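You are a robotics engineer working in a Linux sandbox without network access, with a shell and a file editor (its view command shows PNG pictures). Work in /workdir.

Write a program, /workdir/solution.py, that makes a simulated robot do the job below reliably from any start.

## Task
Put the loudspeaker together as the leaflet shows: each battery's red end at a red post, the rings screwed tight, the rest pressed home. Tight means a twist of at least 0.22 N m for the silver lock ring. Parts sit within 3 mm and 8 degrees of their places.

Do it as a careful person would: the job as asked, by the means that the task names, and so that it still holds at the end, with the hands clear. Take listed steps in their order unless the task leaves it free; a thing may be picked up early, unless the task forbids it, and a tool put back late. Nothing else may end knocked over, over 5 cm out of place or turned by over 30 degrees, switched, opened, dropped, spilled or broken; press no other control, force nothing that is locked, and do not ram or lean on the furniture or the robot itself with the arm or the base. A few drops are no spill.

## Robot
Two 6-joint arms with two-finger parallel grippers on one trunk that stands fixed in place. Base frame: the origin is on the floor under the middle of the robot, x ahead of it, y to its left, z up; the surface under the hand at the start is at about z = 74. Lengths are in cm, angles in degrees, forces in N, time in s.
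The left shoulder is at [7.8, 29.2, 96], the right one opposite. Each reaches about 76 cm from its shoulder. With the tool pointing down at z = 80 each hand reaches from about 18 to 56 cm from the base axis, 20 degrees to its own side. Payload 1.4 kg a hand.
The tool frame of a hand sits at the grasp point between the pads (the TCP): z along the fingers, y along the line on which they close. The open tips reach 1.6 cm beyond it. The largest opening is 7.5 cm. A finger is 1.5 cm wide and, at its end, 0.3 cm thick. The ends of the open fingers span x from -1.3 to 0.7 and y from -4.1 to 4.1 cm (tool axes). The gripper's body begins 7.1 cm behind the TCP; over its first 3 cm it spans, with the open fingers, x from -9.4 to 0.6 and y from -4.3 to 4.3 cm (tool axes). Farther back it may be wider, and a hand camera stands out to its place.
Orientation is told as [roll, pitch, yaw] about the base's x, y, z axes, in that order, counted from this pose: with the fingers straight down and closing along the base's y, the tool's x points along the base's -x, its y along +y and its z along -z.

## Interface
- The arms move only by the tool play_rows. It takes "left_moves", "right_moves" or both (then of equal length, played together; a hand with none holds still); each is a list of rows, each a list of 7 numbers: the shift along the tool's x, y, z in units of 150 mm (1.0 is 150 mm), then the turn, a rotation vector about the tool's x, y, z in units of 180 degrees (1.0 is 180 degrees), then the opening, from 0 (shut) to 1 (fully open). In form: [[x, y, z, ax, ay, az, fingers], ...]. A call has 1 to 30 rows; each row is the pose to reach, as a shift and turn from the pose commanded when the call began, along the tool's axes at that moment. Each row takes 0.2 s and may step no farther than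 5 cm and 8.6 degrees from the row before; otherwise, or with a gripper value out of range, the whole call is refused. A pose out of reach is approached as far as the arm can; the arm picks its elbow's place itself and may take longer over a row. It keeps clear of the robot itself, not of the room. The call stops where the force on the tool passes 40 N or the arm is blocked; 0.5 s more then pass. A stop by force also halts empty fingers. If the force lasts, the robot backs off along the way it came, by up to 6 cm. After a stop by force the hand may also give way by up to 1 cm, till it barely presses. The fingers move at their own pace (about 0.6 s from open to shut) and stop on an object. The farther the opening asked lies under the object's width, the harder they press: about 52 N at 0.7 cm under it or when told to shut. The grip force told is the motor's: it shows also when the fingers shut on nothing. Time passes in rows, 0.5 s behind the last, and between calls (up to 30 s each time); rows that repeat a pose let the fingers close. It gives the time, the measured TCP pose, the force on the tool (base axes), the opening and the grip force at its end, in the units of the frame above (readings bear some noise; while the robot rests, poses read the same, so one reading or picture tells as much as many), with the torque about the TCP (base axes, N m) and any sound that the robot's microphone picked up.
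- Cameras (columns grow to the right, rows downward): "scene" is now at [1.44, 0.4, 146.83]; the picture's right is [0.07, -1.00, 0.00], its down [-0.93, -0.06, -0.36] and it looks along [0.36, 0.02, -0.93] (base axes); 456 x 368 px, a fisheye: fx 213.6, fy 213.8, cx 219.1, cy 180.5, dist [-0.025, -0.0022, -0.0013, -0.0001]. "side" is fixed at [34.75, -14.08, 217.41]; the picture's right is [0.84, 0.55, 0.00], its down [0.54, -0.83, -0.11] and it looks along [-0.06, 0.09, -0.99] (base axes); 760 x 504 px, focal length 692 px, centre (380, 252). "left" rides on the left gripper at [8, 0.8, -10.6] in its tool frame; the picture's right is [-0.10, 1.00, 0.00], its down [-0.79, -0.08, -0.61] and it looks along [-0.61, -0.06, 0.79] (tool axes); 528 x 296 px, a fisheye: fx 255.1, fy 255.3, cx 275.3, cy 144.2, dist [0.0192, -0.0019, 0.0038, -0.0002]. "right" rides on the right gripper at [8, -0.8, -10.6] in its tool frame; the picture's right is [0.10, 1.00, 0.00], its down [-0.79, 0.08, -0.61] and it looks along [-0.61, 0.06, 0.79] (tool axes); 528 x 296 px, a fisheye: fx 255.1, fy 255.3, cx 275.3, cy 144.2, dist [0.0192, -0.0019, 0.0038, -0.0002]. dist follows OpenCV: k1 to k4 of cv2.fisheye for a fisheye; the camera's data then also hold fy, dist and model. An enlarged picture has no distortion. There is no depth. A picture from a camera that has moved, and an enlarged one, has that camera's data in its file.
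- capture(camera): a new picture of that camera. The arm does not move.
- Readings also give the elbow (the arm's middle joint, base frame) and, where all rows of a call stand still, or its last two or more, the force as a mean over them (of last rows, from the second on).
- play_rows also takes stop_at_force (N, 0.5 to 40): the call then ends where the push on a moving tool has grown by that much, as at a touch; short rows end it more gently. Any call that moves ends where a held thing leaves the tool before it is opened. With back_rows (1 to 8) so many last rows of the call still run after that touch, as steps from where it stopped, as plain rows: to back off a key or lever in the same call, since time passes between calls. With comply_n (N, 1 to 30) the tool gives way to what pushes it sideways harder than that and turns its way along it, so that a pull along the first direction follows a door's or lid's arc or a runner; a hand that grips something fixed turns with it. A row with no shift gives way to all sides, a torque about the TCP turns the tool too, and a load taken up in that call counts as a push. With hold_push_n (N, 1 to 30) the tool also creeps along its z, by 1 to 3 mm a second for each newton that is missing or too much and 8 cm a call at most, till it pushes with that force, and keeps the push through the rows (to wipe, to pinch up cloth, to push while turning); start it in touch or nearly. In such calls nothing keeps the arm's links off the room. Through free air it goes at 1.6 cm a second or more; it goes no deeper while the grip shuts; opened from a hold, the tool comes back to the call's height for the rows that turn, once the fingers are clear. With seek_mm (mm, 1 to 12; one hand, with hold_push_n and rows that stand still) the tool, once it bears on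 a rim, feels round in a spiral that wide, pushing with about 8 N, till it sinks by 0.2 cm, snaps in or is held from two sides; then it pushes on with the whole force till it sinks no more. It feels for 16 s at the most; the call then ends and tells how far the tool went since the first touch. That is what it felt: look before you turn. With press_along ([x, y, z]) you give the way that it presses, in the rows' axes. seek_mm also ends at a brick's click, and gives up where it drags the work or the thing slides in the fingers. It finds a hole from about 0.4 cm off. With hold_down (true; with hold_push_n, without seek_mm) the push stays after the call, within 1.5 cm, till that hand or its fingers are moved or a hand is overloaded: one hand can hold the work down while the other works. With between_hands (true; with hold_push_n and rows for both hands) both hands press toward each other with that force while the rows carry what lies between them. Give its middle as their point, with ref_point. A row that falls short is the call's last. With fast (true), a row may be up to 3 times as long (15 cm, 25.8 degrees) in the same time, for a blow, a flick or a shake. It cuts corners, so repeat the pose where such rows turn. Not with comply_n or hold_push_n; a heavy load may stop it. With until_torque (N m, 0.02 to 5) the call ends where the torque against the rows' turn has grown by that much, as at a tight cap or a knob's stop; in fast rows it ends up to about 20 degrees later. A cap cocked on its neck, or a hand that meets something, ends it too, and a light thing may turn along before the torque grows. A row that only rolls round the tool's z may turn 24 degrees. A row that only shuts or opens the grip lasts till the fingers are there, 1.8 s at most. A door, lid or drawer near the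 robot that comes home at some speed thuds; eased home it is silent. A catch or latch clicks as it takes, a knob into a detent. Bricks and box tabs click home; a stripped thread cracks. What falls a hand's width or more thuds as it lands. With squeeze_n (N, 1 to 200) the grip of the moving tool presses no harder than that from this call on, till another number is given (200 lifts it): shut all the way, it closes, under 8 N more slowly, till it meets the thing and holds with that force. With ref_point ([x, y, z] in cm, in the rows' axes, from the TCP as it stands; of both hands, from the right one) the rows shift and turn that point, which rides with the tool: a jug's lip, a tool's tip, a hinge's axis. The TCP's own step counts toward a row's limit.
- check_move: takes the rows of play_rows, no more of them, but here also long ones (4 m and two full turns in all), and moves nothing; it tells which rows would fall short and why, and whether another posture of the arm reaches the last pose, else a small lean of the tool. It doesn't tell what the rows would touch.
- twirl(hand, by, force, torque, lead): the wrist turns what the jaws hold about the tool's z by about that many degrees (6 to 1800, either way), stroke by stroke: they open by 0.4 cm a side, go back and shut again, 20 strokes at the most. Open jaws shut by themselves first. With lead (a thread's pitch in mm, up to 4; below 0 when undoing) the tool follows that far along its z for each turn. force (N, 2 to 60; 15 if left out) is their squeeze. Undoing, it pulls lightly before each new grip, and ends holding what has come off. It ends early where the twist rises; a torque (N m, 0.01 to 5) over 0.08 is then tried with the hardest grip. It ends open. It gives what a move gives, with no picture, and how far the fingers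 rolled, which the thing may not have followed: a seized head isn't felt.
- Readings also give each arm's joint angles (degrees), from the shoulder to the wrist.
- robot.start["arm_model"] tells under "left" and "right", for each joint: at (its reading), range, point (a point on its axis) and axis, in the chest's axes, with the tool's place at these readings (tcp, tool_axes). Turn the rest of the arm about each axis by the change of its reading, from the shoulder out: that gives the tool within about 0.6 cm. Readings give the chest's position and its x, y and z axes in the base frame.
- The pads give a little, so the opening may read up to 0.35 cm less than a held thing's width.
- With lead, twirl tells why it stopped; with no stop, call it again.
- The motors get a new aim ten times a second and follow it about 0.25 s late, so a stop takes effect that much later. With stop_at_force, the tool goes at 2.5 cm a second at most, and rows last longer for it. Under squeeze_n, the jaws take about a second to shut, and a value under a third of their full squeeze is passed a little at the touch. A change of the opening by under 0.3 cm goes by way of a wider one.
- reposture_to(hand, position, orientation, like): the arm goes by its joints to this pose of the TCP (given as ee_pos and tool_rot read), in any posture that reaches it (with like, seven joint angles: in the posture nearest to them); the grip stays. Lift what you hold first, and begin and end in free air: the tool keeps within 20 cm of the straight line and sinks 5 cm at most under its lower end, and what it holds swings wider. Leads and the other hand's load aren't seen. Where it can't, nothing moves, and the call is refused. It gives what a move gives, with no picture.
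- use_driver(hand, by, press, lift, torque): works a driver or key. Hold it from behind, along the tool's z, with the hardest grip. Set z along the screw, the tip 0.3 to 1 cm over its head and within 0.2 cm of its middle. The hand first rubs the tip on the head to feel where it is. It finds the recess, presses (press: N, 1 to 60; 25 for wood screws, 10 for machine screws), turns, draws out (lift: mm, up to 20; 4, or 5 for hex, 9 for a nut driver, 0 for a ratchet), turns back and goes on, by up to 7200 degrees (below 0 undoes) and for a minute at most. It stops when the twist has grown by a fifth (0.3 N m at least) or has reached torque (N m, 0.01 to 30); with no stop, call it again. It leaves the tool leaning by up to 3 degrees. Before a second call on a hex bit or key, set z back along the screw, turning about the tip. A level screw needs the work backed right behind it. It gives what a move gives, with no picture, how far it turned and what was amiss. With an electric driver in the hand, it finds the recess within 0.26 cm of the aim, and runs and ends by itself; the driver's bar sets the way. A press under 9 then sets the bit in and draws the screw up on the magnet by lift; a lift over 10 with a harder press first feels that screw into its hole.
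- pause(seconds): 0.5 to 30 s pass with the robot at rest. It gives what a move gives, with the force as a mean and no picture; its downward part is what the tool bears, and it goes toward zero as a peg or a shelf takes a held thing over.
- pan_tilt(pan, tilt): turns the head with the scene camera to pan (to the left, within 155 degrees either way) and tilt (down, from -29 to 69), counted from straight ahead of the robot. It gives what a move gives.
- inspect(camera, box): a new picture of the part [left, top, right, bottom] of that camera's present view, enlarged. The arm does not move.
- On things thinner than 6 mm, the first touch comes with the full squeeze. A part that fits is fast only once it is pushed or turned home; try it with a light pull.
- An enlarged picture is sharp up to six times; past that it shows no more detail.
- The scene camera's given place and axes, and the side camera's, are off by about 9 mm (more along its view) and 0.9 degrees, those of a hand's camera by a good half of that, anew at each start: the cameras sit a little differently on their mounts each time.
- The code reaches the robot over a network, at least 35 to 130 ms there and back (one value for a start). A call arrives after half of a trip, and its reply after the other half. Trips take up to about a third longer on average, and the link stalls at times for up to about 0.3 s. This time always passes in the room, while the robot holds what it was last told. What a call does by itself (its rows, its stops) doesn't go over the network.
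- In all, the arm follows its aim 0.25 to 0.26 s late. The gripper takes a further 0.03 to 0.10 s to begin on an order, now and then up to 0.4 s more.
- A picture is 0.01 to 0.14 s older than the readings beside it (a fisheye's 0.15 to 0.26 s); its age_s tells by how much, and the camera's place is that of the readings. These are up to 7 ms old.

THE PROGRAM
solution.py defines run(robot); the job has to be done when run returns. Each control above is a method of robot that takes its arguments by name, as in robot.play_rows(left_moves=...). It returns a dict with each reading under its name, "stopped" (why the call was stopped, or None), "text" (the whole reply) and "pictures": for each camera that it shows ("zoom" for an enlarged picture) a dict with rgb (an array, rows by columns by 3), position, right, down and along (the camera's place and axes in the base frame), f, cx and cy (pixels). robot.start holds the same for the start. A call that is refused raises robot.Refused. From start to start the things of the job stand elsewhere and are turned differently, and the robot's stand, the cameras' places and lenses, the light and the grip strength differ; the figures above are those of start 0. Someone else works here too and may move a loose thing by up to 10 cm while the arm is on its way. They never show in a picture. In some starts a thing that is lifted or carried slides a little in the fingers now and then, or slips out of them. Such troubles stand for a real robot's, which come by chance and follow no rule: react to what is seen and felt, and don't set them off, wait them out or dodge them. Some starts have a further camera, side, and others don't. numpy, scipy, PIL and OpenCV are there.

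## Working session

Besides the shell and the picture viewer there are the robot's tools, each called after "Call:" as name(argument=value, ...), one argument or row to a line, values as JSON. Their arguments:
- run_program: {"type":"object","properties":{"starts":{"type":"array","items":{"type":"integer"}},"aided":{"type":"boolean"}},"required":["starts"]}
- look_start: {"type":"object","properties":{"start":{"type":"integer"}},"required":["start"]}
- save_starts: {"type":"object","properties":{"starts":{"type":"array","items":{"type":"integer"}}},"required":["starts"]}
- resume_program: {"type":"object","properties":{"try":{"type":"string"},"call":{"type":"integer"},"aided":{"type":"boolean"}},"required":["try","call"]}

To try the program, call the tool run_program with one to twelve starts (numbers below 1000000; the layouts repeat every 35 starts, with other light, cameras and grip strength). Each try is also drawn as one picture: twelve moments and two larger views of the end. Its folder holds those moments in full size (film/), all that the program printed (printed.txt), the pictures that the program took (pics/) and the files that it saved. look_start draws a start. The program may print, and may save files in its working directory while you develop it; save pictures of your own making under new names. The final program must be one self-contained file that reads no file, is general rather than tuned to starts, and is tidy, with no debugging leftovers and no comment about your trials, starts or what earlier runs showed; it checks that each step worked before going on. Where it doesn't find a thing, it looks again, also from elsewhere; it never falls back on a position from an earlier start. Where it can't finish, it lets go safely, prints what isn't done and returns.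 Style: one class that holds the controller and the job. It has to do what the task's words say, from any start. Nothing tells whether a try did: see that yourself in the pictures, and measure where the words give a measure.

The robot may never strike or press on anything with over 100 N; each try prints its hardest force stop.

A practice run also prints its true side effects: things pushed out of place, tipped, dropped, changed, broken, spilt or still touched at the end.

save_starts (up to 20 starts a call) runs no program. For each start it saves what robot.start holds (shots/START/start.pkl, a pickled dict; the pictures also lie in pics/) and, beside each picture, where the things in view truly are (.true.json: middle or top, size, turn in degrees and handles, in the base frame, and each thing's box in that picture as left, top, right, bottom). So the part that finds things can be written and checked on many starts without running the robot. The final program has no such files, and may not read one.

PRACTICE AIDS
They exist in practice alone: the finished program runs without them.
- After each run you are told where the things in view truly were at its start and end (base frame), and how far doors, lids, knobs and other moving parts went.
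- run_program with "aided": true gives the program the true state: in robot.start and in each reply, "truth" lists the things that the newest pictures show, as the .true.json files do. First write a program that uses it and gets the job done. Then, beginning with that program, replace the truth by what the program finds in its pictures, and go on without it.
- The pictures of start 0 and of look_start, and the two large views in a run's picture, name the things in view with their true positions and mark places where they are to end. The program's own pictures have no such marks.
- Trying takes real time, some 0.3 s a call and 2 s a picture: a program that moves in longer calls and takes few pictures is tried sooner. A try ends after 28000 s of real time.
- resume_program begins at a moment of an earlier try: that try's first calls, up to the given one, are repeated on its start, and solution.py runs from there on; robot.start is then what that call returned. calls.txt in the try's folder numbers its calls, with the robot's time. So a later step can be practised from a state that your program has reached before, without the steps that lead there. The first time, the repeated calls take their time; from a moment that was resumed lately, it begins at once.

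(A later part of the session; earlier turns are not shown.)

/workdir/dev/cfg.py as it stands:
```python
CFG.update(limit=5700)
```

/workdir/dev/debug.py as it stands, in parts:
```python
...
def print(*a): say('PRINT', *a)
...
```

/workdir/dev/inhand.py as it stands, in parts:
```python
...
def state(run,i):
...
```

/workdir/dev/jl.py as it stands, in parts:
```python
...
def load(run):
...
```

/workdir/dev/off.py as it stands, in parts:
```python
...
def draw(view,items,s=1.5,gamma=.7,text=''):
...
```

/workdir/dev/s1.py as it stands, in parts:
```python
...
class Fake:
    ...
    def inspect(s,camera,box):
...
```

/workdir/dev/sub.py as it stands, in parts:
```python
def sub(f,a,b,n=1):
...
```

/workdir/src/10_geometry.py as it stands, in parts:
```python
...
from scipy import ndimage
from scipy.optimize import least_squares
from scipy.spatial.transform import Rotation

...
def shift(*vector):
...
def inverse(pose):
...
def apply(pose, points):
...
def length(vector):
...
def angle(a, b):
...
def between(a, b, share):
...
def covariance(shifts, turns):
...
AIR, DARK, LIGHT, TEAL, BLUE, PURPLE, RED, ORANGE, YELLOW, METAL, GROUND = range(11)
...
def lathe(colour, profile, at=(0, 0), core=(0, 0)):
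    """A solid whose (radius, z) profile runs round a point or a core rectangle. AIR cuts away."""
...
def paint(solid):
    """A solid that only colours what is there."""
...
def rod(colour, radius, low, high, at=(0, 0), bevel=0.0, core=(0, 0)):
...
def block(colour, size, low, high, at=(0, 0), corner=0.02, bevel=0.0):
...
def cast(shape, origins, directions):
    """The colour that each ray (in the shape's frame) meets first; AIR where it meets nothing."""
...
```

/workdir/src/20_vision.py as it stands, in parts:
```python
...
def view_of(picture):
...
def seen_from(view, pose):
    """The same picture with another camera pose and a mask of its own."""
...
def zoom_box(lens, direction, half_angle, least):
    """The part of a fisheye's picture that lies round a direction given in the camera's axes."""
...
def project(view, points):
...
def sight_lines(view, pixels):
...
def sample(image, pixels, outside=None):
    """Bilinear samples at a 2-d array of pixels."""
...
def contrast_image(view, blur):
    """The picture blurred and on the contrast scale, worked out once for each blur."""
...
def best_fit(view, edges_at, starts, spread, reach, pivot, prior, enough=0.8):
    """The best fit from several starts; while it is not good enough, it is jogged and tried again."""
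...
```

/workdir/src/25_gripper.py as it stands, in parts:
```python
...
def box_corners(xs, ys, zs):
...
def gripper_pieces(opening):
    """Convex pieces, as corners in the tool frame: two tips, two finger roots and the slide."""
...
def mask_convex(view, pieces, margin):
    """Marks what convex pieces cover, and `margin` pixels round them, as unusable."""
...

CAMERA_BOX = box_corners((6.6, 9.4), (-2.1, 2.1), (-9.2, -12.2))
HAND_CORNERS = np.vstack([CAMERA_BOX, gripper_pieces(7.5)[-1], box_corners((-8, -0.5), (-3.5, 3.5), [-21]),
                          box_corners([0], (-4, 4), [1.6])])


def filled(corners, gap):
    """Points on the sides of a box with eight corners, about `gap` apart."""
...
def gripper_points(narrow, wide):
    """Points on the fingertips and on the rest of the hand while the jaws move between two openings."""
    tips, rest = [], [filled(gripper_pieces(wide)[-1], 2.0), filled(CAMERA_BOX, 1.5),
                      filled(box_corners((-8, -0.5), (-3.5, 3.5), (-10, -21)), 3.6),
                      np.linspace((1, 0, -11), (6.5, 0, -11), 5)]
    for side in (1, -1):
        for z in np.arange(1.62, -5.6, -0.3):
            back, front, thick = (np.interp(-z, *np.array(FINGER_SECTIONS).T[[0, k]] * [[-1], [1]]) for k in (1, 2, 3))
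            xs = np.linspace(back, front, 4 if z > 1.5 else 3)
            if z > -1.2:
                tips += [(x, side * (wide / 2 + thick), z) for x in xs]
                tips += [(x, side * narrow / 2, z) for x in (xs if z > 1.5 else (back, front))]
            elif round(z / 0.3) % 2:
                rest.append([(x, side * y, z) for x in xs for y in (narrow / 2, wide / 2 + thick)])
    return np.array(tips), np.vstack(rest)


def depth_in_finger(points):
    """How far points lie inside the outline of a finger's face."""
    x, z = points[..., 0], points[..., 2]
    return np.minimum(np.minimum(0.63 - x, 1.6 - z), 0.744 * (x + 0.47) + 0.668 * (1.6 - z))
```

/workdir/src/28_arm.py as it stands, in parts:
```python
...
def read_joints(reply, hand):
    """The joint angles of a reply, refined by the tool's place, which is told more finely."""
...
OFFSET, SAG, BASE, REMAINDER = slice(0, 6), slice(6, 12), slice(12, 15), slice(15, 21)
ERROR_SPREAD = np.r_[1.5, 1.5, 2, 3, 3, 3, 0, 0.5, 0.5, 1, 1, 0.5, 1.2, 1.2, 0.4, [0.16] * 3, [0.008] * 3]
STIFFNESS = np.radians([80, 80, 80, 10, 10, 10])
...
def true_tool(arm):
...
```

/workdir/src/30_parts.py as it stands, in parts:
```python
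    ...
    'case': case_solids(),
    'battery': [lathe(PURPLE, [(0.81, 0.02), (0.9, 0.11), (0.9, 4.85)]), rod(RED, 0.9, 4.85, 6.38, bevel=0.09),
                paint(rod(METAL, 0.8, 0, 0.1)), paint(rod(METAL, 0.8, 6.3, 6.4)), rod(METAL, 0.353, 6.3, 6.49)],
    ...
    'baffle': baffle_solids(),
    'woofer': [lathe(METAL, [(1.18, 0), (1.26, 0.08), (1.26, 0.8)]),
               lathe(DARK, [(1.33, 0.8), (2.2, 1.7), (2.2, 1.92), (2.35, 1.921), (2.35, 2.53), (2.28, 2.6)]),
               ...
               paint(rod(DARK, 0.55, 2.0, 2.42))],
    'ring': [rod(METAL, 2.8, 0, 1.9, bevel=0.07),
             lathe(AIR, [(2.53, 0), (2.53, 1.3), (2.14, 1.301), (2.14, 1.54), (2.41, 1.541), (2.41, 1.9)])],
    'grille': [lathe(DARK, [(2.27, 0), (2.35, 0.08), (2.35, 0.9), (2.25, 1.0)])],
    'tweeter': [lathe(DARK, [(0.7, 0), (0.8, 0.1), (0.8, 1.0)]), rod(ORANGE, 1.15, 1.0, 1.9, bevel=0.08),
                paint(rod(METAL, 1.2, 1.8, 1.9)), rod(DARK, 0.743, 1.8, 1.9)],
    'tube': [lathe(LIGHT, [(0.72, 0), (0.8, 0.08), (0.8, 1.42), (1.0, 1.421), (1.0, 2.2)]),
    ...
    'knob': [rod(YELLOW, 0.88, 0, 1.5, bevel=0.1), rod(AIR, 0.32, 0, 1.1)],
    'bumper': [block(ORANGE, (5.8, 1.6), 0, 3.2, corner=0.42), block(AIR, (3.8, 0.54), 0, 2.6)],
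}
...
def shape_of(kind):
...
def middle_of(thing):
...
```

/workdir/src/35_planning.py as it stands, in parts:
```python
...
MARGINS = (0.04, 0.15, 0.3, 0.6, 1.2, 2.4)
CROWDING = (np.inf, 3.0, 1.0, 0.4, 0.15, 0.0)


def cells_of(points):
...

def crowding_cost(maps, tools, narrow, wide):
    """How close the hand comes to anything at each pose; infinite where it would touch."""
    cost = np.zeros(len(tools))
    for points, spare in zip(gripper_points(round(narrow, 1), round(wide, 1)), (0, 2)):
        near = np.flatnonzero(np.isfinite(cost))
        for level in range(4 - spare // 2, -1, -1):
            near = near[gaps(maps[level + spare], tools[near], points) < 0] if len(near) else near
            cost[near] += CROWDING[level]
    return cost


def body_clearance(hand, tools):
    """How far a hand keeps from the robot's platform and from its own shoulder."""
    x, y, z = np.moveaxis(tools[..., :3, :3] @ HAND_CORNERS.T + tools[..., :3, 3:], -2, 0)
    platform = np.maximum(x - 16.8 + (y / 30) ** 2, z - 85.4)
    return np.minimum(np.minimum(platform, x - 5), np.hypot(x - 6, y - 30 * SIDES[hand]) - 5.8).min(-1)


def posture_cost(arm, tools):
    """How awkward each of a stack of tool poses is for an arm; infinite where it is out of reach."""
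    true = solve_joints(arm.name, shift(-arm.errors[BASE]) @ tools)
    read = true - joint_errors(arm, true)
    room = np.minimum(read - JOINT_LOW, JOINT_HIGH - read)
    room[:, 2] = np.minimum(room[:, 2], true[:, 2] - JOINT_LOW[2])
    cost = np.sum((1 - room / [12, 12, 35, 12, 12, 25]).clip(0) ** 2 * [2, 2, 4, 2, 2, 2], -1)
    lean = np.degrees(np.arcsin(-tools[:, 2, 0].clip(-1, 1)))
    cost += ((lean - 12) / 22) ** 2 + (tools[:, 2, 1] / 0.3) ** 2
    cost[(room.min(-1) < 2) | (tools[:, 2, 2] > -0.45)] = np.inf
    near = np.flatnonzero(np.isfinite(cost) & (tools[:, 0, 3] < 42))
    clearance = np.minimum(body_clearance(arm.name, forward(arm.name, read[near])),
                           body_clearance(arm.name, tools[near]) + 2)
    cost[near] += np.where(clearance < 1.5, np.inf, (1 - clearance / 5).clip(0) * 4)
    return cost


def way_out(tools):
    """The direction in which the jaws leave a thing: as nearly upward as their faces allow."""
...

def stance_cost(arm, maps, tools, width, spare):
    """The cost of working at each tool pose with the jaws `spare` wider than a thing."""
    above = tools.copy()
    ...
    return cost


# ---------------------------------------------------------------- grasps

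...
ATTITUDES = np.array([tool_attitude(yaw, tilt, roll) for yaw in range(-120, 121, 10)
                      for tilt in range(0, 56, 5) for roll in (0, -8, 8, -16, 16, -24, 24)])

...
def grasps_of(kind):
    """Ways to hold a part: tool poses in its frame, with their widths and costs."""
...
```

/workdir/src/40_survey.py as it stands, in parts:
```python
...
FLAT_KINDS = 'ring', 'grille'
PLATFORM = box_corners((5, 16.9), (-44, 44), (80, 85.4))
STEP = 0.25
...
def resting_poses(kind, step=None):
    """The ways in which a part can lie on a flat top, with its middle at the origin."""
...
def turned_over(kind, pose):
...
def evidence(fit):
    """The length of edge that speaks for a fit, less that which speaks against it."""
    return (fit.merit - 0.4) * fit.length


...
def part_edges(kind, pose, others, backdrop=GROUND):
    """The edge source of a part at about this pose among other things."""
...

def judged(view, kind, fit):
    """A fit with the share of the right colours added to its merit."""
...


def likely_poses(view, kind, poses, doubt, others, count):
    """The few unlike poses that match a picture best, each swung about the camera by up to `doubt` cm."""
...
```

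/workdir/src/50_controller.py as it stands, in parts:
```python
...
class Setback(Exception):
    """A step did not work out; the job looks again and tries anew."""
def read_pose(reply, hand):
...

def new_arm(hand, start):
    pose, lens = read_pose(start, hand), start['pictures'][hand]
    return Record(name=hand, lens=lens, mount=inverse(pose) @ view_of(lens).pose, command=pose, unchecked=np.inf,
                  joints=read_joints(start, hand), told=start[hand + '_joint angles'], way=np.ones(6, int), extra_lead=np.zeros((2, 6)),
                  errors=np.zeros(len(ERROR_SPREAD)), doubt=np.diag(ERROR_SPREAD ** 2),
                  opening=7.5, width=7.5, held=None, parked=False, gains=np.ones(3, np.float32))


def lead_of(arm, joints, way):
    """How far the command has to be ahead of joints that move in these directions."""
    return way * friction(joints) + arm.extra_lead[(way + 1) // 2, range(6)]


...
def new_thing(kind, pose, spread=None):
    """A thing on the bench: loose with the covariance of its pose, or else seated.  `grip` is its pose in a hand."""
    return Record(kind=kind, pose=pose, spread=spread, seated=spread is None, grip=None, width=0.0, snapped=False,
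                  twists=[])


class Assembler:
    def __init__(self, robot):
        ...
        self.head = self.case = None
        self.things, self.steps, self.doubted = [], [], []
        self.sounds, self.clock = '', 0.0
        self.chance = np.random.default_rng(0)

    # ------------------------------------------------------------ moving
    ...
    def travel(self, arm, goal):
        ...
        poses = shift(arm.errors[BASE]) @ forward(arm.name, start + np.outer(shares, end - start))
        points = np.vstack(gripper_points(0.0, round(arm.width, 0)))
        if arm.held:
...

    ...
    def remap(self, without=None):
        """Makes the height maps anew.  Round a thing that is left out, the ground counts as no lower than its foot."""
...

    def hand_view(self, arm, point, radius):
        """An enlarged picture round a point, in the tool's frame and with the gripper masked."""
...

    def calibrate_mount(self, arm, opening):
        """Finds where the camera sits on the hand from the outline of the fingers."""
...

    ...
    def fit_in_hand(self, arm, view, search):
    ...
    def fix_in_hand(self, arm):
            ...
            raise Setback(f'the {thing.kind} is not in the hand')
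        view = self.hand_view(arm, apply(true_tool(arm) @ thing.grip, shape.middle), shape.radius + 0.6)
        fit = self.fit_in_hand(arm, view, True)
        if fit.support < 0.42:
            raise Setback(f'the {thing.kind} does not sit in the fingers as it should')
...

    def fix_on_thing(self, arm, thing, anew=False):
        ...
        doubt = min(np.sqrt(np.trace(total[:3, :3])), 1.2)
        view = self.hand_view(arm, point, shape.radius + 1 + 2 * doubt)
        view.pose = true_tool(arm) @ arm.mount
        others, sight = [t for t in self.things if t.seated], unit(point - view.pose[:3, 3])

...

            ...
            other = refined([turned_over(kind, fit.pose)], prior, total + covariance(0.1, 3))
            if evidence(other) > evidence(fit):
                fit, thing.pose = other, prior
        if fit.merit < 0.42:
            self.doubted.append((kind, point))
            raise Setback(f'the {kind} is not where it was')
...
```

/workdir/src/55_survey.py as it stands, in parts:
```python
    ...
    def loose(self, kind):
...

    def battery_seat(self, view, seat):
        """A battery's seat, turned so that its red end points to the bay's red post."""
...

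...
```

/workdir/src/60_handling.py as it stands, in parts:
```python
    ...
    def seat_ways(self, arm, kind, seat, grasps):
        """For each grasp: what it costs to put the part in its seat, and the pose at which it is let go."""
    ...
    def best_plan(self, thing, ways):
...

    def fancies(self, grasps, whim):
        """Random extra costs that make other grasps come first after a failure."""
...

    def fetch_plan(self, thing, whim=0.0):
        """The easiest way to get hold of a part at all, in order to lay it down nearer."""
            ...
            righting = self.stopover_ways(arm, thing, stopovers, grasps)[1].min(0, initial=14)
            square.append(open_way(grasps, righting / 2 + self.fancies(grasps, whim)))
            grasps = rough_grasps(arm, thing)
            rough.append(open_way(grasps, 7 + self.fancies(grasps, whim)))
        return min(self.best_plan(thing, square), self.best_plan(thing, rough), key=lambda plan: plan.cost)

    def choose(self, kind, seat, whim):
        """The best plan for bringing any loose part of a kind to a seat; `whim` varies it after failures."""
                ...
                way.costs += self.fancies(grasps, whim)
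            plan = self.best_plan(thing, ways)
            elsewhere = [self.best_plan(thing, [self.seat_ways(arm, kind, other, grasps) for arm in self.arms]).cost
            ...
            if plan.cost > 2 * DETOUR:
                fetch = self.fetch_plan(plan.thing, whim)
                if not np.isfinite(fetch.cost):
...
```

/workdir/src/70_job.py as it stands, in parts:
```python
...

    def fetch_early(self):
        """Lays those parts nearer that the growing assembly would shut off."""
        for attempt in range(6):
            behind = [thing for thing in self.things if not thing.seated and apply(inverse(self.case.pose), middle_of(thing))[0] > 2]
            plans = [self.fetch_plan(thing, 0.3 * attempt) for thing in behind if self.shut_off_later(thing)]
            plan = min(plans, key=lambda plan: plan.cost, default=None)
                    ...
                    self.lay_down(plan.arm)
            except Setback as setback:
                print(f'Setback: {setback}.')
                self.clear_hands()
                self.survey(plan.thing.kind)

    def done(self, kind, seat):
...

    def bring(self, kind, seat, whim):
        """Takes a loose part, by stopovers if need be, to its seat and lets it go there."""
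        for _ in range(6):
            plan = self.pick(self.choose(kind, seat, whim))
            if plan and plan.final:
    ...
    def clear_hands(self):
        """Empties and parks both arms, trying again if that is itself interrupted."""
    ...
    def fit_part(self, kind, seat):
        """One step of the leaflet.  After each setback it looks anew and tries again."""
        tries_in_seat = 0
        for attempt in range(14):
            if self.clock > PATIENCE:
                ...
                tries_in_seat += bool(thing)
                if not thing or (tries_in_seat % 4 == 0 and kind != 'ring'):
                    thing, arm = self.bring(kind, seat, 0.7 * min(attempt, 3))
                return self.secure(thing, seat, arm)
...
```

View /workdir/v.png

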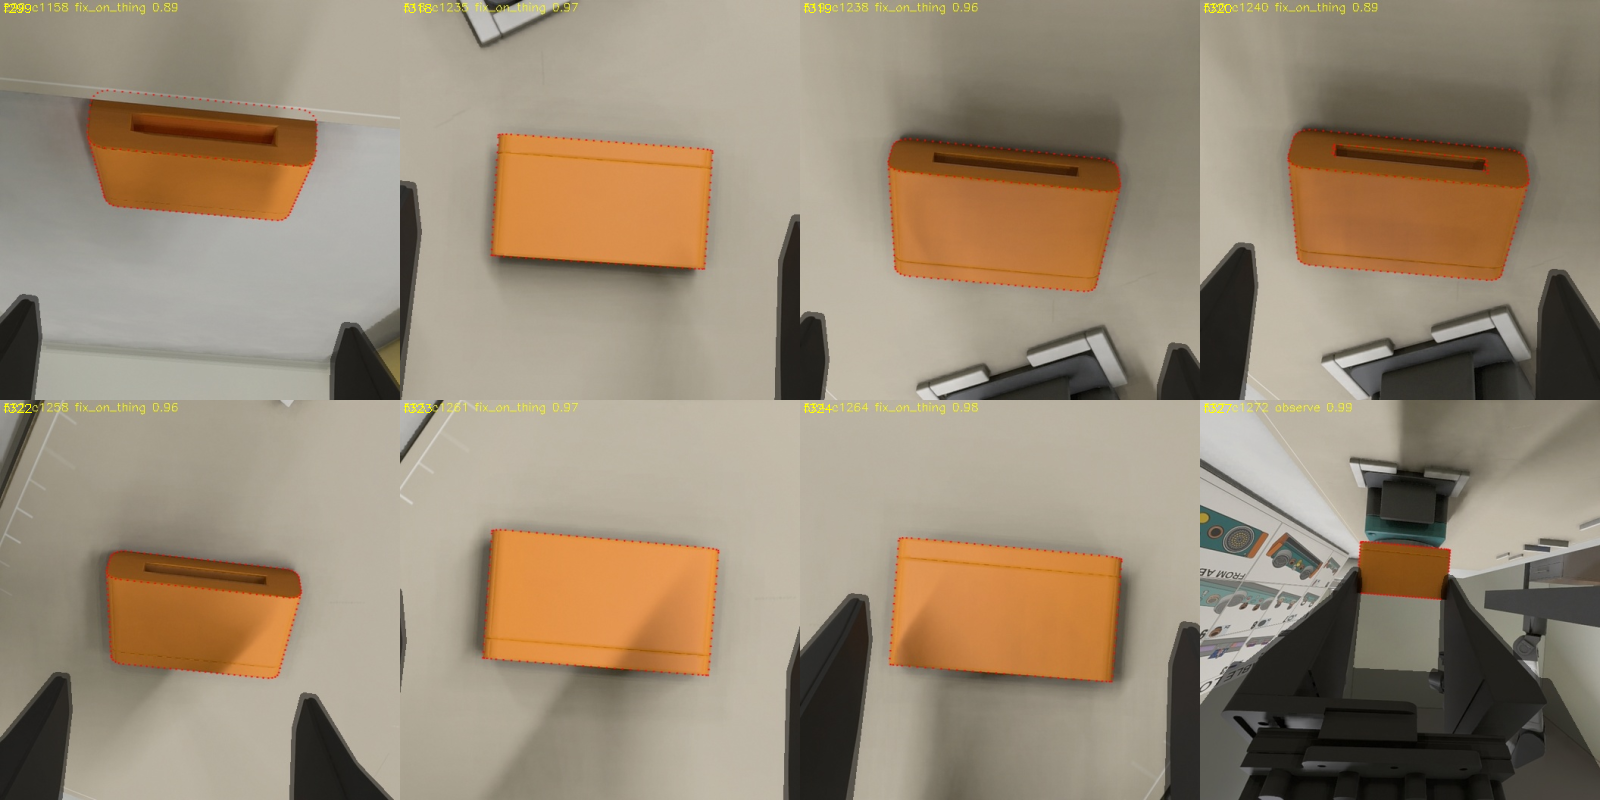

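```bash
cd /workdir; cat > dev/e3.py <<'E'
exec(open('/workdir/dev/sub.py').read())
sub('src/10_geometry.py','from scipy.optimize import least_squares\n','')
# A camera
sub('src/25_gripper.py',"""CAMERA_BOX = box_corners((6.6, 9.4), (-2.1, 2.1), (-9.2, -12.2))
HAND_CORNERS = np.vstack([CAMERA_BOX, gripper_pieces(7.5)[-1], box_corners((-8, -0.5), (-3.5, 3.5), [-21]),
                          box_corners([0], (-4, 4), [1.6])])
""","""HAND_CORNERS = np.vstack([box_corners((6.6, 9.4), (-2.1, 2.1), (-9.2, -12.2)), gripper_pieces(7.5)[-1],
                          box_corners((-8, -0.5), (-3.5, 3.5), [-21]), box_corners([0], (-4, 4), [1.6])])
CAMERA_BODY = box_corners((-0.85, 0, 0.85), (-0.85, 0.85), (-1.8, -0.85, 0.1))
""")
sub('src/25_gripper.py',"""    tips, rest = [], [filled(gripper_pieces(wide)[-1], 2.0), filled(CAMERA_BOX, 1.5),
                      filled(box_corners((-8, -0.5), (-3.5, 3.5), (-10, -21)), 3.6),
                      np.linspace((1, 0, -11), (6.5, 0, -11), 5)]
""","""    tips, rest = [], [filled(gripper_pieces(wide)[-1], 2.0), filled(box_corners((-8, -0.5), (-3.5, 3.5), (-10, -21)), 3.6),
                      np.linspace((1, 0, -11.2), (6.5, 0, -11.2), 6)]
""")
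sub('src/25_gripper.py',"""def depth_in_finger(""",'''def hand_points(arm, narrow, wide):
    """The gripper's points, with those of this arm's camera added to the rest."""
    tips, rest = gripper_points(round(narrow, 1), round(wide, 1))
    return tips, np.vstack([rest, apply(arm.mount, CAMERA_BODY)])


def depth_in_finger(''')
sub('src/35_planning.py',"def crowding_cost(maps, tools, narrow, wide):","def crowding_cost(arm, maps, tools, narrow, wide):")
sub('src/35_planning.py',"zip(gripper_points(round(narrow, 1), round(wide, 1)), (0, 2))","zip(hand_points(arm, narrow, wide), (0, 2))")
sub('src/50_controller.py',"np.vstack(gripper_points(0.0, round(arm.width, 0)))","np.vstack(hand_points(arm, 0.0, round(arm.width, 0)))")
sub('src/35_planning.py',"range(0, 56, 5)","range(0, 61, 5)")
# B sight, D tabu, I elbow
sub('src/35_planning.py',"""CROWDING = (np.inf, 3.0, 1.0, 0.4, 0.15, 0.0)
""","""CROWDING = (np.inf, 3.0, 1.0, 0.4, 0.15, 0.0)
PLATFORM_FRONT, PLATFORM_TOP = 16.9, 85.4
""")
sub('src/35_planning.py',"np.maximum(x - 16.8 + (y / 30) ** 2, z - 85.4)","np.maximum(x - PLATFORM_FRONT + (y / 30) ** 2, z - PLATFORM_TOP)")
sub('src/40_survey.py',"box_corners((5, 16.9), (-44, 44), (80, 85.4))","box_corners((5, PLATFORM_FRONT), (-44, 44), (80, PLATFORM_TOP))")
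sub('src/35_planning.py',"""    cost += ((lean - 12) / 22) ** 2 + (tools[:, 2, 1] / 0.3) ** 2
""","""    cost += ((lean - 12) / 22) ** 2 + (tools[:, 2, 1] / 0.3) ** 2 + ((12 - room[:, 2]) / 4).clip(0) ** 2
""")
sub('src/35_planning.py',"""    cost[near] += np.where(clearance < 1.5, np.inf, (1 - clearance / 5).clip(0) * 4)
""","""    cost[near] += np.where(clearance < 1.9, np.inf, np.interp(clearance, (1.9, 3.2, 5), (7, 1.5, 0)))
""")
between('src/35_planning.py',"def stance_cost(","# ---------------------------------------------------------------- grasps",'''def blindness_cost(arm, maps, tools, above):
    """How deep the line from the camera, in the poses above, to the grasp runs through things or the platform."""
    eyes, aims = (above @ arm.mount)[:, :3, 3], tools[:, :3, 3] + tools[:, :3, 2]
    lines = aims + np.linspace(0.08, 0.95, 15)[:, None, None] * (eyes - aims)
    in_platform = np.minimum(PLATFORM_FRONT + 0.5 - lines[..., 0], PLATFORM_TOP - lines[..., 2])
    return 2.5 * np.maximum(maps[0][cells_of(lines)] - lines[..., 2], in_platform).max(0).clip(0, 2)


def mishap_cost(arm, tools):
    """What counts against poses like those in which the arm has met a setback in this step."""
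    cost = np.zeros(len(tools))
    for pose in arm.mishaps:
        unlikeness = 3 - np.sum(tools[:, :3, :3] * pose[:3, :3], (1, 2))
        cost += 4 * np.exp(-unlikeness / 0.19) * (np.linalg.norm(tools[:, :3, 3] - pose[:3, 3], axis=1) < 7)
    return cost


def stance_cost(arm, maps, tools, width, spare):
    """The cost of working at each tool pose with the jaws `spare` wider than a thing."""
    above = tools.copy()
    above[:, :3, 3] += 2.5 * way_out(tools)
    cost = np.maximum(posture_cost(arm, tools), posture_cost(arm, above))
    able = np.flatnonzero(np.isfinite(cost))
    cost[able] += crowding_cost(arm, maps, tools[able], width, min(width + spare, 7.5))
    able = np.flatnonzero(np.isfinite(cost))
    cost[able] += blindness_cost(arm, maps, tools[able], above[able]) + mishap_cost(arm, tools[able])
    return cost


''')
sub('src/28_arm.py',"np.r_[1.5, 1.5, 2, 3, 3, 3, 0, 0.5, 0.5, 1, 1, 0.5, 1.2, 1.2, 0.4,","np.r_[0.8, 0.7, 0.8, 3, 1.8, 3, 0, 0.5, 0.5, 1, 1, 0.5, 1.4, 1.4, 0.4,")
between('src/50_controller.py',"def new_arm(","def lead_of(",'''def new_arm(hand, start):
    pose, lens = read_pose(start, hand), start['pictures'][hand]
    return Record(name=hand, lens=lens, mount=inverse(pose) @ view_of(lens).pose, gains=np.ones(3, np.float32),
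                  command=pose, unchecked=np.inf, joints=read_joints(start, hand), told=start[hand + '_joint angles'],
                  way=np.ones(6, int), extra_lead=np.zeros((2, 6)),
                  errors=np.zeros(len(ERROR_SPREAD)), doubt=np.diag(ERROR_SPREAD ** 2),
                  opening=7.5, width=7.5, held=None, parked=False, mishaps=[])


''')
sub('src/50_controller.py',"""grip=None, width=0.0, snapped=False,
                  twists=[])""","grip=None, width=0.0, snapped=False)")
sub('src/50_controller.py',"""        self.things, self.steps, self.doubted = [], [], []
        self.sounds, self.clock = '', 0.0
        self.chance = np.random.default_rng(0)
""","""        self.things, self.steps, self.doubted, self.twists = [], [], [], []
        self.sounds, self.clock = '', 0.0
""")
between('src/60_handling.py',"    def fancies(","    def fetch_plan(","")
sub('src/60_handling.py',"def fetch_plan(self, thing, whim=0.0):","def fetch_plan(self, thing):")
sub('src/60_handling.py',"righting / 2 + self.fancies(grasps, whim)","righting / 2")
sub('src/60_handling.py',"7 + self.fancies(grasps, whim)","np.full(len(grasps.tools), 7.0)")
between('src/60_handling.py',"    def choose(","            plan = self.best_plan(thing, ways)",'''    def choose(self, kind, seat):
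        """The best plan for bringing a loose part of a kind to a seat; one that lies on the case goes first."""
        grasps, plans = grasps_of(kind), []
        if not self.loose(kind):
            raise Setback(f'no {kind} is in sight')
        others = [other for name, other in self.steps if name == kind and other is not seat and not self.done(kind, other)]
        on_case = [thing for thing in self.loose(kind) if np.all(np.abs(self.from_case(thing)[:2]) < [3, 12.5])]
        for thing in on_case or self.loose(kind):
            self.remap(without=thing)
            ways = [self.seat_ways(arm, kind, seat, grasps) for arm in self.arms]
''')
sub('src/60_handling.py',"self.fetch_plan(plan.thing, whim)","self.fetch_plan(plan.thing)")
sub('src/55_survey.py',"    def battery_seat(",'''    def from_case(self, thing):
        return apply(inverse(self.case.pose), middle_of(thing))

    def battery_seat(''')
sub('src/70_job.py',"for attempt in range(6):\n            behind = [thing for thing in self.things if not thing.seated and apply(inverse(self.case.pose), middle_of(thing))[0] > 2]",
 "for _ in range(6):\n            behind = [thing for thing in self.things if not thing.seated and self.from_case(thing)[0] > 2]")
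sub('src/70_job.py',"self.fetch_plan(thing, 0.3 * attempt)","self.fetch_plan(thing)")
sub('src/70_job.py',"""                print(f'Setback: {setback}.')
                self.clear_hands()
""","""                self.note_setback(setback)
                self.clear_hands()
""")
sub('src/70_job.py',"    def fetch_early(self):",'''    def note_setback(self, setback):
        print(f'Setback: {setback}.')
        for arm in self.arms:
            arm.mishaps += [] if arm.parked else [true_tool(arm)]

    def fetch_early(self):''')
sub('src/70_job.py',"def bring(self, kind, seat, whim):","def bring(self, kind, seat):")
sub('src/70_job.py',"self.choose(kind, seat, whim)","self.choose(kind, seat)")
sub('src/70_job.py',"""        tries_in_seat = 0
        for attempt""","""        tries_in_seat, self.doubted, self.twists = 0, [], []
        for arm in self.arms:
            arm.mishaps = []
        for attempt""")
sub('src/70_job.py',"tries_in_seat % 4 == 0","tries_in_seat % 2 == 0")
sub('src/70_job.py',"self.bring(kind, seat, 0.7 * min(attempt, 3))","self.bring(kind, seat)")
sub('src/70_job.py',"""            except Setback as setback:
                print(f'Setback: {setback}.')
        raise""","""            except Setback as setback:
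                self.note_setback(setback)
        raise""")
# C masks
sub('src/40_survey.py',"def judged(",'''def covered(view, things, depth):
    """Where in a view the robot's platform stands in the way, or one of the things nearer than `depth`."""
    rows, columns = view.usable.shape
    grid = np.stack(np.meshgrid(np.arange(4, columns, 8), np.arange(4, rows, 8)), -1)
    eye, lines = view.pose[:3, 3], sight_lines(view, grid.reshape(-1, 2))
    distance = (PLATFORM_TOP - eye[2]) / np.minimum(lines[:, 2], -1e-3)
    hidden = (distance > 0) & (eye[0] + distance * lines[:, 0] < PLATFORM_FRONT + 0.3)
    for thing in things:
        into = inverse(thing.pose)
        hidden |= cast(shape_of(thing.kind), apply(into, eye + depth * lines), -lines @ into[:3, :3].T) != AIR
    hidden = ndimage.binary_dilation(hidden.reshape(grid.shape[:2]))
    return cv2.resize(hidden.astype(np.float32), (columns, rows))


def hardly_seen(kind, fit):
    return fit.length < 1.8 * shape_of(kind).radius


def judged(''')
between('src/50_controller.py',"    def hand_view(","    def calibrate_mount(",'''    def hand_view(self, arm, point, radius, subject=None):
        """An enlarged picture round a point, in the tool's frame.

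        The gripper and the platform are masked, and so is whatever stands before the thing that is its subject.
        """
        local = apply(inverse(true_tool(arm) @ arm.mount), point)
        box = zoom_box(arm.lens, local, np.arctan(radius / length(local)), 88)
        view = seen_from(view_of(self.robot.inspect(camera=arm.name, box=box)['pictures']['zoom']), arm.mount)
        view.image *= arm.gains
        screens = [thing for thing in self.things if subject and thing is not subject and thing.grip is None]
        depth = length(local) - (0.8 * shape_of(subject.kind).radius if subject else 0)
        view.usable -= covered(seen_from(view, true_tool(arm) @ arm.mount), screens, depth)
        mask_convex(view, gripper_pieces(arm.width), 3)
        return view

''')
sub('src/50_controller.py',"""shape.radius + 0.6)
        fit = self.fit_in_hand(arm, view, True)
""","""shape.radius + 0.6, thing)
        fit = self.fit_in_hand(arm, view, True)
        if hardly_seen(thing.kind, fit):
            return
""")
sub('src/50_controller.py',"shape.radius + 1 + 2 * doubt)\n","shape.radius + 1 + 2 * doubt, thing)\n")
sub('src/50_controller.py',"""            if evidence(other) > evidence(fit):
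                fit, thing.pose = other, prior
        if fit.merit < 0.42:
""","""            if evidence(other) > evidence(fit) + 0.2 + 0.02 * fit.length:
                fit, thing.pose = other, prior
        if hardly_seen(kind, fit):
            if anew:
                raise Setback(f'the {kind} is hidden from the hand')
            return
        if (fit.merit if anew else fit.support) < 0.42:
""")
sub('src/40_survey.py',"return (fit.merit - 0.4) * fit.length","return (fit.support - 0.25) * fit.length")
# parts
sub('src/30_parts.py',"lathe(DARK, [(2.27, 0), (2.35, 0.08), (2.35, 0.9), (2.25, 1.0)])","lathe(DARK, [(2.285, 0), (2.365, 0.08), (2.365, 0.9), (2.265, 1.0)])")
sub('src/30_parts.py',"[(0.81, 0.02), (0.9, 0.11), (0.9, 4.85)]), rod(RED, 0.9, 4.85","[(0.815, 0.02), (0.905, 0.11), (0.905, 4.85)]), rod(RED, 0.905, 4.85")
between('src/30_parts.py',"    'woofer': [lathe(METAL","    'ring': [","""    'woofer': [lathe(METAL, [(1.19, 0), (1.27, 0.08), (1.27, 0.8)]),
               lathe(DARK, [(1.34, 0.8), (2.22, 1.7), (2.22, 1.92), (2.37, 1.921), (2.37, 2.53), (2.3, 2.6)]),
               rod(AIR, 1.99, 2.41, 2.6), lathe(AIR, [(0.555, 2.1), (1.605, 2.41)]), paint(rod(YELLOW, 1.605, 2.0, 2.42)),
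               paint(rod(DARK, 0.555, 2.0, 2.42))],
""")
sub('src/30_parts.py',"[(0.7, 0), (0.8, 0.1), (0.8, 1.0)]), rod(ORANGE, 1.15,","[(0.695, 0), (0.795, 0.1), (0.795, 1.0)]), rod(ORANGE, 1.143,")
sub('src/30_parts.py',"rod(DARK, 0.743, 1.8, 1.9)","rod(DARK, 0.739, 1.8, 1.9)")
sub('src/30_parts.py',"    'bumper': [block(ORANGE, (5.8, 1.6), 0, 3.2, corner=0.42), block(AIR, (3.8, 0.54), 0, 2.6)],",
"""    'bumper': [lathe(ORANGE, [(0.42, 0), (0.42, 2.6), (0.417, 2.603), (0.416, 2.606), (0.416, 3.2)], core=(2.48, 0.38)),
               block(AIR, (3.8, 0.54), 0, 2.6)],""")
E
python3 dev/e3.py; ./mk.sh dev/debug.py dev/cfg.py; cat > dev/flip.py <<'E'
exec(open('dev/inhand.py').read())
def looks(run,kind):
    calls=[int(l.split()[0]) for l in open(f'runs/{run}/calls.txt') if 'inspect' in l]; files=sorted(glob.glob(f'runs/{run}/pics/*_zoom.json'),key=lambda f:int(f.split('/')[-1].split('_')[0]))
    F=dict(zip(calls,files)); st=state(run,1); hand=None
    for l in open(f'runs/{run}/log.txt'):
        if '] choose ' in l: hand=l.split()[3]
        if 'fix_on_thing' in l and f' {kind} ' in l and int(l.split()[0][1:]) in F and hand:
            f=F[int(l.split()[0][1:])]; p=json.load(open(f)); p['rgb']=cv2.imread(f[:-4]+'png')[...,::-1]
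            v=view_of(p); v.image*=st['arms'][hand=='right'].gains; yield v,l
kind=sys.argv[1]; S=shape_of(kind); ims=[]
for run in sys.argv[3:]:
    for v,l in list(looks(run,kind))[::int(sys.argv[2])][:6]:
        d=v.pose[:3,2]; pt=v.pose[:3,3]+d*(75.9-v.pose[2,3])/d[2]; fits=[]
        for p in likely_poses(v,kind,[shift(pt+d*k)@r for r in resting_poses(kind) for k in(-1.5,0,1.5)],2,[],3):
            fits.append(best_fit(v,part_edges(kind,p,[]),[p],covariance(1.5,6),.25,S.middle,p,.8))
        a=max(fits,key=lambda f:f.support); p=turned_over(kind,a.pose); b=best_fit(v,part_edges(kind,p,[]),[p],covariance(1.5,6),.2,S.middle,p,.75)
        a,b=sorted([a,b],key=lambda f:-evidence(f)); t=f'{evidence(a)-evidence(b):.1f}>{.2+.02*b.length:.1f} s{a.support:.2f}/{b.support:.2f} t{angle(a.pose[:3,2],Z):.0f}/'+l.split(' tilt ')[-1].split()[0]
        print(run[4:],l.split()[0],t,end=' | '); ims.append(cv2.resize(draw(v,[(part_edges(kind,a.pose,[]),a.pose)],.6,text=t),(264,264)))
while len(ims)%6: ims.append(ims[0]*0)
cv2.imwrite('v.png',np.vstack([np.hstack(ims[k:k+6]) for k in range(0,min(len(ims),24),6)]))
E
export OMP_NUM_THREADS=1 OPENBLAS_NUM_THREADS=1; python3 dev/flip.py bumper 2 017_start16 017_start5 017_start8 017_start13 017_start0 017_start9
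```

```text
start16 [1158 0.9>1.0 s0.44/0.39 t11/90 | start16 [1180 10.4>1.2 s0.46/0.24 t87/0 | start16 [1186 0.0>0.3 s0.10/0.07 t94/0 | start16 [1238 0.1>0.6 s0.50/0.55 t95/90 | start16 [1258 3.3>1.1 s0.22/0.16 t87/90 | start16 [1264 0.2>0.9 s0.81/0.80 t93/90 | start5 [941 0.0>0.2 s0.00/0.00 t88/0 | start5 [997 3.2>0.7 s0.54/0.40 t171/90 | start5 [1015 1.2>0.5 s0.14/0.06 t94/90 | start5 [1021 8.7>0.8 s0.68/0.46 t101/90 | start5 [1149 0.0>0.3 s0.25/0.25 t176/180 | start5 [1273 2.4>0.6 s0.39/0.26 t176/180 | start8 [1200 4.3>0.9 s0.24/0.12 t88/0 | start8 [1312 2.3>1.0 s0.43/0.35 t6/0 | start8 [1321 9.0>1.4 s0.83/0.54 t75/0 | start8 [1375 1.1>1.2 s0.27/0.24 t83/14 | start13 [886 0.3>0.5 s0.19/0.20 t3/0 | start13 [944 1.1>0.6 s0.41/0.31 t90/0 | start0 [824 7.7>0.9 s0.24/0.02 t174/0 | start0 [855 0.8>0.3 s0.26/0.12 t176/0 | start9 [891 2.3>1.0 s0.51/0.42 t89/0 | start9 [925 1.0>0.7 s0.62/0.75 t79/18 | 
```

View /workdir/v.png

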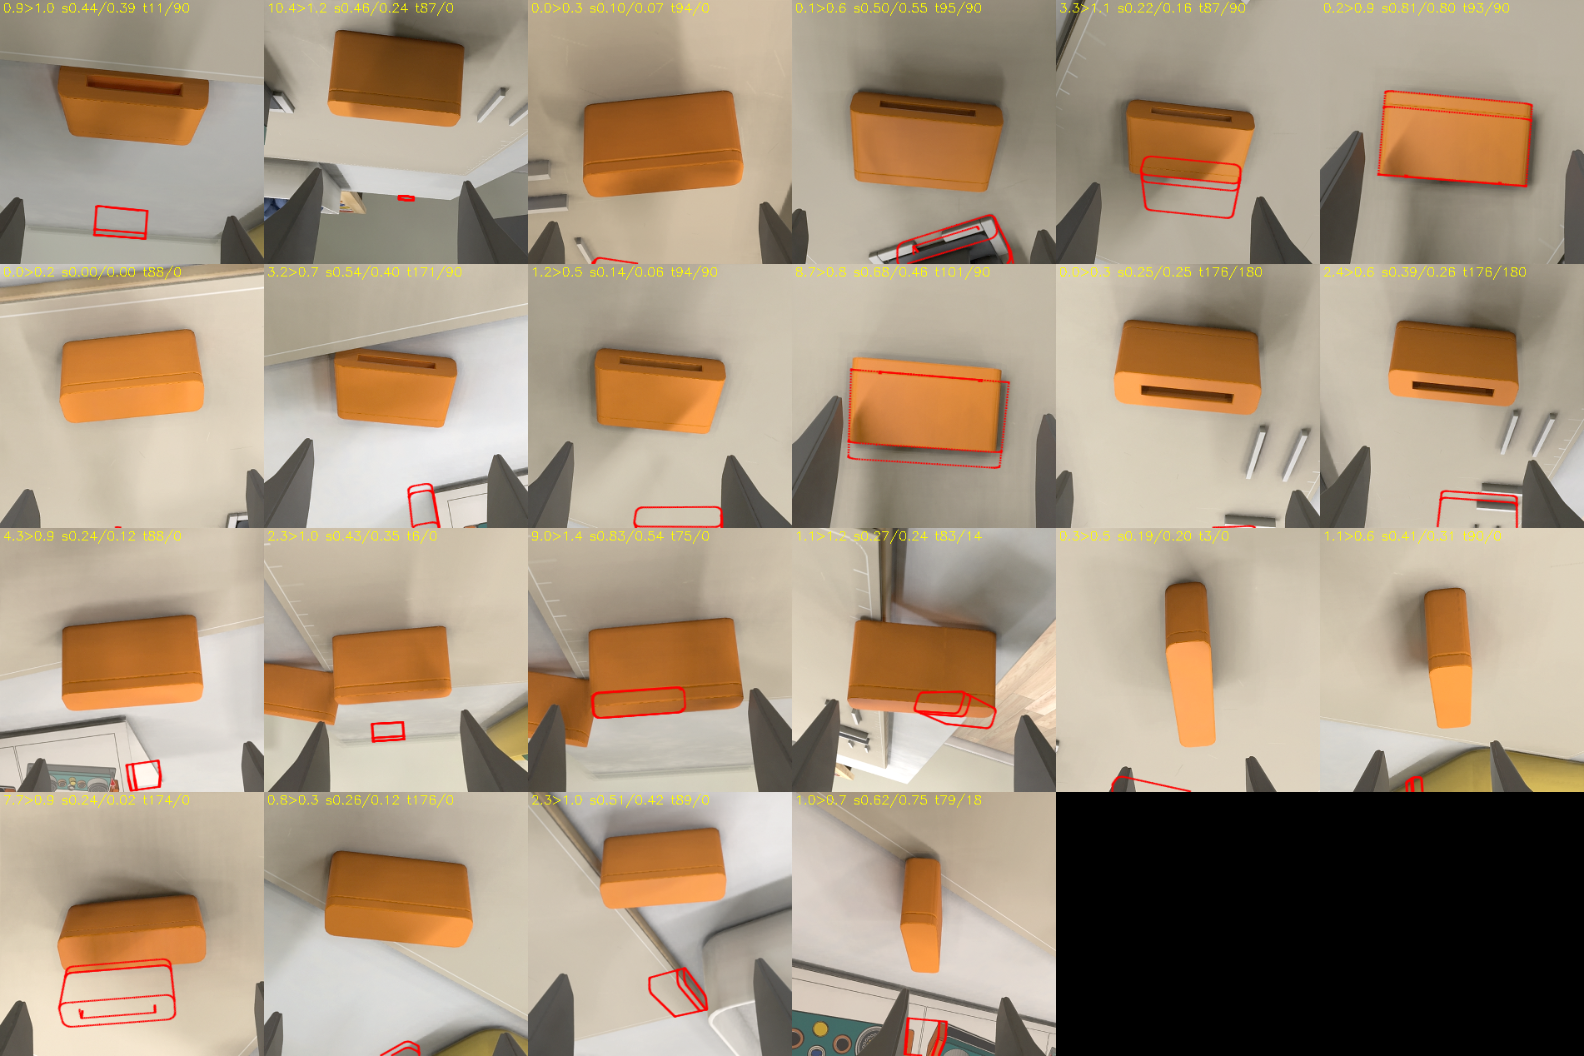

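```bash
cd /workdir; export OMP_NUM_THREADS=1 OPENBLAS_NUM_THREADS=1; sed -i 's/d=v.pose\[:3,2\]; pt/d=sight_lines(v,(264,264)); pt/; s/(75.9-v.pose/(76.1-v.pose/' dev/flip.py; python3 - <<'E'
s=open('/workdir/dev/flip.py').read()
s=s.replace("        print(run[4:]","""        if kind=='bumper':
            e=apply(inverse(a.pose),v.pose[:3,3]); zs=np.arange(2.2,3.1,.02); g=sample(contrast_image(v,.7).mean(2),project(v,apply(a.pose,[[(x,.8*np.sign(e[1]),z) for x in np.linspace(-2,2,30)] for z in zs]))).mean(1); g-=ndimage.median_filter(g,15); t+=f' z{zs[g.argmin()]:.2f} {g.min():.2f}'
        print(run[4:]""")
open('/workdir/dev/flip.py','w').write(s)
E
python3 dev/flip.py bumper 2 017_start16 017_start5 017_start8 017_start13 017_start0 017_start9
```

```text
start16 [1158 5.1>0.9 s0.71/0.73 t90/90 z2.72 -0.03 | start16 [1180 6.1>0.9 s0.57/0.44 t161/0 z2.42 -0.02 | start16 [1186 2.0>1.0 s0.77/0.64 t5/0 z2.80 -0.16 | start16 [1238 2.2>0.9 s0.77/0.79 t87/90 z2.70 -0.15 | start16 [1258 3.8>0.9 s0.81/0.79 t90/90 z2.70 -0.06 | start16 [1264 5.0>0.9 s0.77/0.55 t93/90 z2.20 -0.00 | start5 [941 7.2>1.1 s0.88/0.56 t4/0 z2.70 -0.15 | start5 [997 3.7>0.9 s0.78/0.76 t89/90 z2.70 -0.07 | start5 [1015 4.2>0.9 s0.82/0.80 t88/90 z2.70 -0.08 | start5 [1021 3.7>0.9 s0.82/0.80 t89/90 z2.70 -0.19 | start5 [1149 5.5>0.9 s0.78/0.80 t177/180 z2.62 -0.05 | start5 [1273 7.0>0.9 s0.82/0.81 t177/180 z2.64 -0.06 | start8 [1200 3.3>1.0 s0.86/0.69 t3/0 z2.72 -0.15 | start8 [1312 2.7>0.9 s0.64/0.61 t166/0 z3.08 -0.03 | start8 [1321 4.6>1.0 s0.84/0.65 t2/0 z2.70 -0.18 | start8 [1375 5.2>0.9 s0.60/0.49 t155/14 z2.70 -0.02 | start13 [886 1.3>1.3 s0.88/0.64 t3/0 z2.20 -0.01 | start13 [944 4.1>1.0 s0.69/0.56 t4/0 z2.20 -0.00 | start0 [824 5.0>1.1 s0.82/0.56 t2/0 z2.76 -0.01 | start0 [855 5.4>1.1 s0.84/0.58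 t3/0 z2.72 -0.09 | start9 [891 0.4>0.9 s0.45/0.51 t105/0 z3.08 -0.00 | start9 [925 9.4>0.9 s0.45/0.28 t172/18 z2.22 -0.00 | 
```

```bash
cd /workdir; export OMP_NUM_THREADS=1 OPENBLAS_NUM_THREADS=1; sed -i 's/(0.42, 2.6), (0.417, 2.603), (0.416, 2.606)/(0.42, 2.7), (0.417, 2.703), (0.416, 2.706)/' src/30_parts.py; sed -i 's/for k in(-1.5,0,1.5)/for k in(-9,-7,-5,-3,-1.5,0,1.5,3,5)/; s/covariance(1.5,6)/covariance(2,6)/g' dev/flip.py; python3 dev/flip.py bumper 2 017_start16 017_start5 017_start8 017_start13 017_start0 017_start9 | sed 's/start//g'
```

```text
16 [1158 8.2>0.9 s0.77/0.73 t90/90 z2.72 -0.03 | 16 [1180 4.3>1.1 s0.63/0.63 t106/0 z2.44 -0.00 | 16 [1186 7.0>1.0 s0.92/0.64 t4/0 z2.74 -0.15 | 16 [1238 6.9>0.9 s0.89/0.79 t87/90 z2.72 -0.16 | 16 [1258 5.6>0.9 s0.86/0.79 t90/90 z2.70 -0.07 | 16 [1264 8.2>0.8 s0.81/0.77 t99/90 z3.08 -0.01 | 5 [941 8.0>1.1 s0.91/0.57 t4/0 z2.74 -0.16 | 5 [997 5.9>0.9 s0.83/0.76 t89/90 z2.70 -0.07 | 5 [1015 6.8>0.9 s0.88/0.80 t88/90 z2.70 -0.08 | 5 [1021 7.9>0.9 s0.93/0.80 t89/90 z2.70 -0.19 | 5 [1149 9.7>0.9 s0.88/0.81 t178/180 z3.08 -0.07 | 5 [1273 10.2>0.9 s0.89/0.81 t178/180 z3.08 -0.06 | 8 [1200 6.8>1.0 s0.96/0.69 t3/0 z2.74 -0.15 | 8 [1312 6.6>1.0 s0.88/0.64 t3/0 z2.74 -0.17 | 8 [1321 5.7>1.0 s0.87/0.65 t3/0 z2.74 -0.17 | 8 [1375 3.5>0.9 s0.60/0.55 t155/14 z2.72 -0.02 | 13 [886 5.0>1.2 s0.78/0.62 t3/0 z2.20 -0.01 | 13 [944 5.9>1.0 s0.67/0.56 t4/0 z2.20 -0.00 | 0 [824 4.6>1.1 s0.84/0.59 t2/0 z2.76 -0.01 | 0 [855 7.0>1.1 s0.89/0.58 t3/0 z2.74 -0.11 | 9 [891 7.6>1.1 s0.94/0.59 t1/0 z2.74 -0.09 | 9 [925 9.5>1.2 s0.50/0.29 t92/18 z2.20 -0.00 | 
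```

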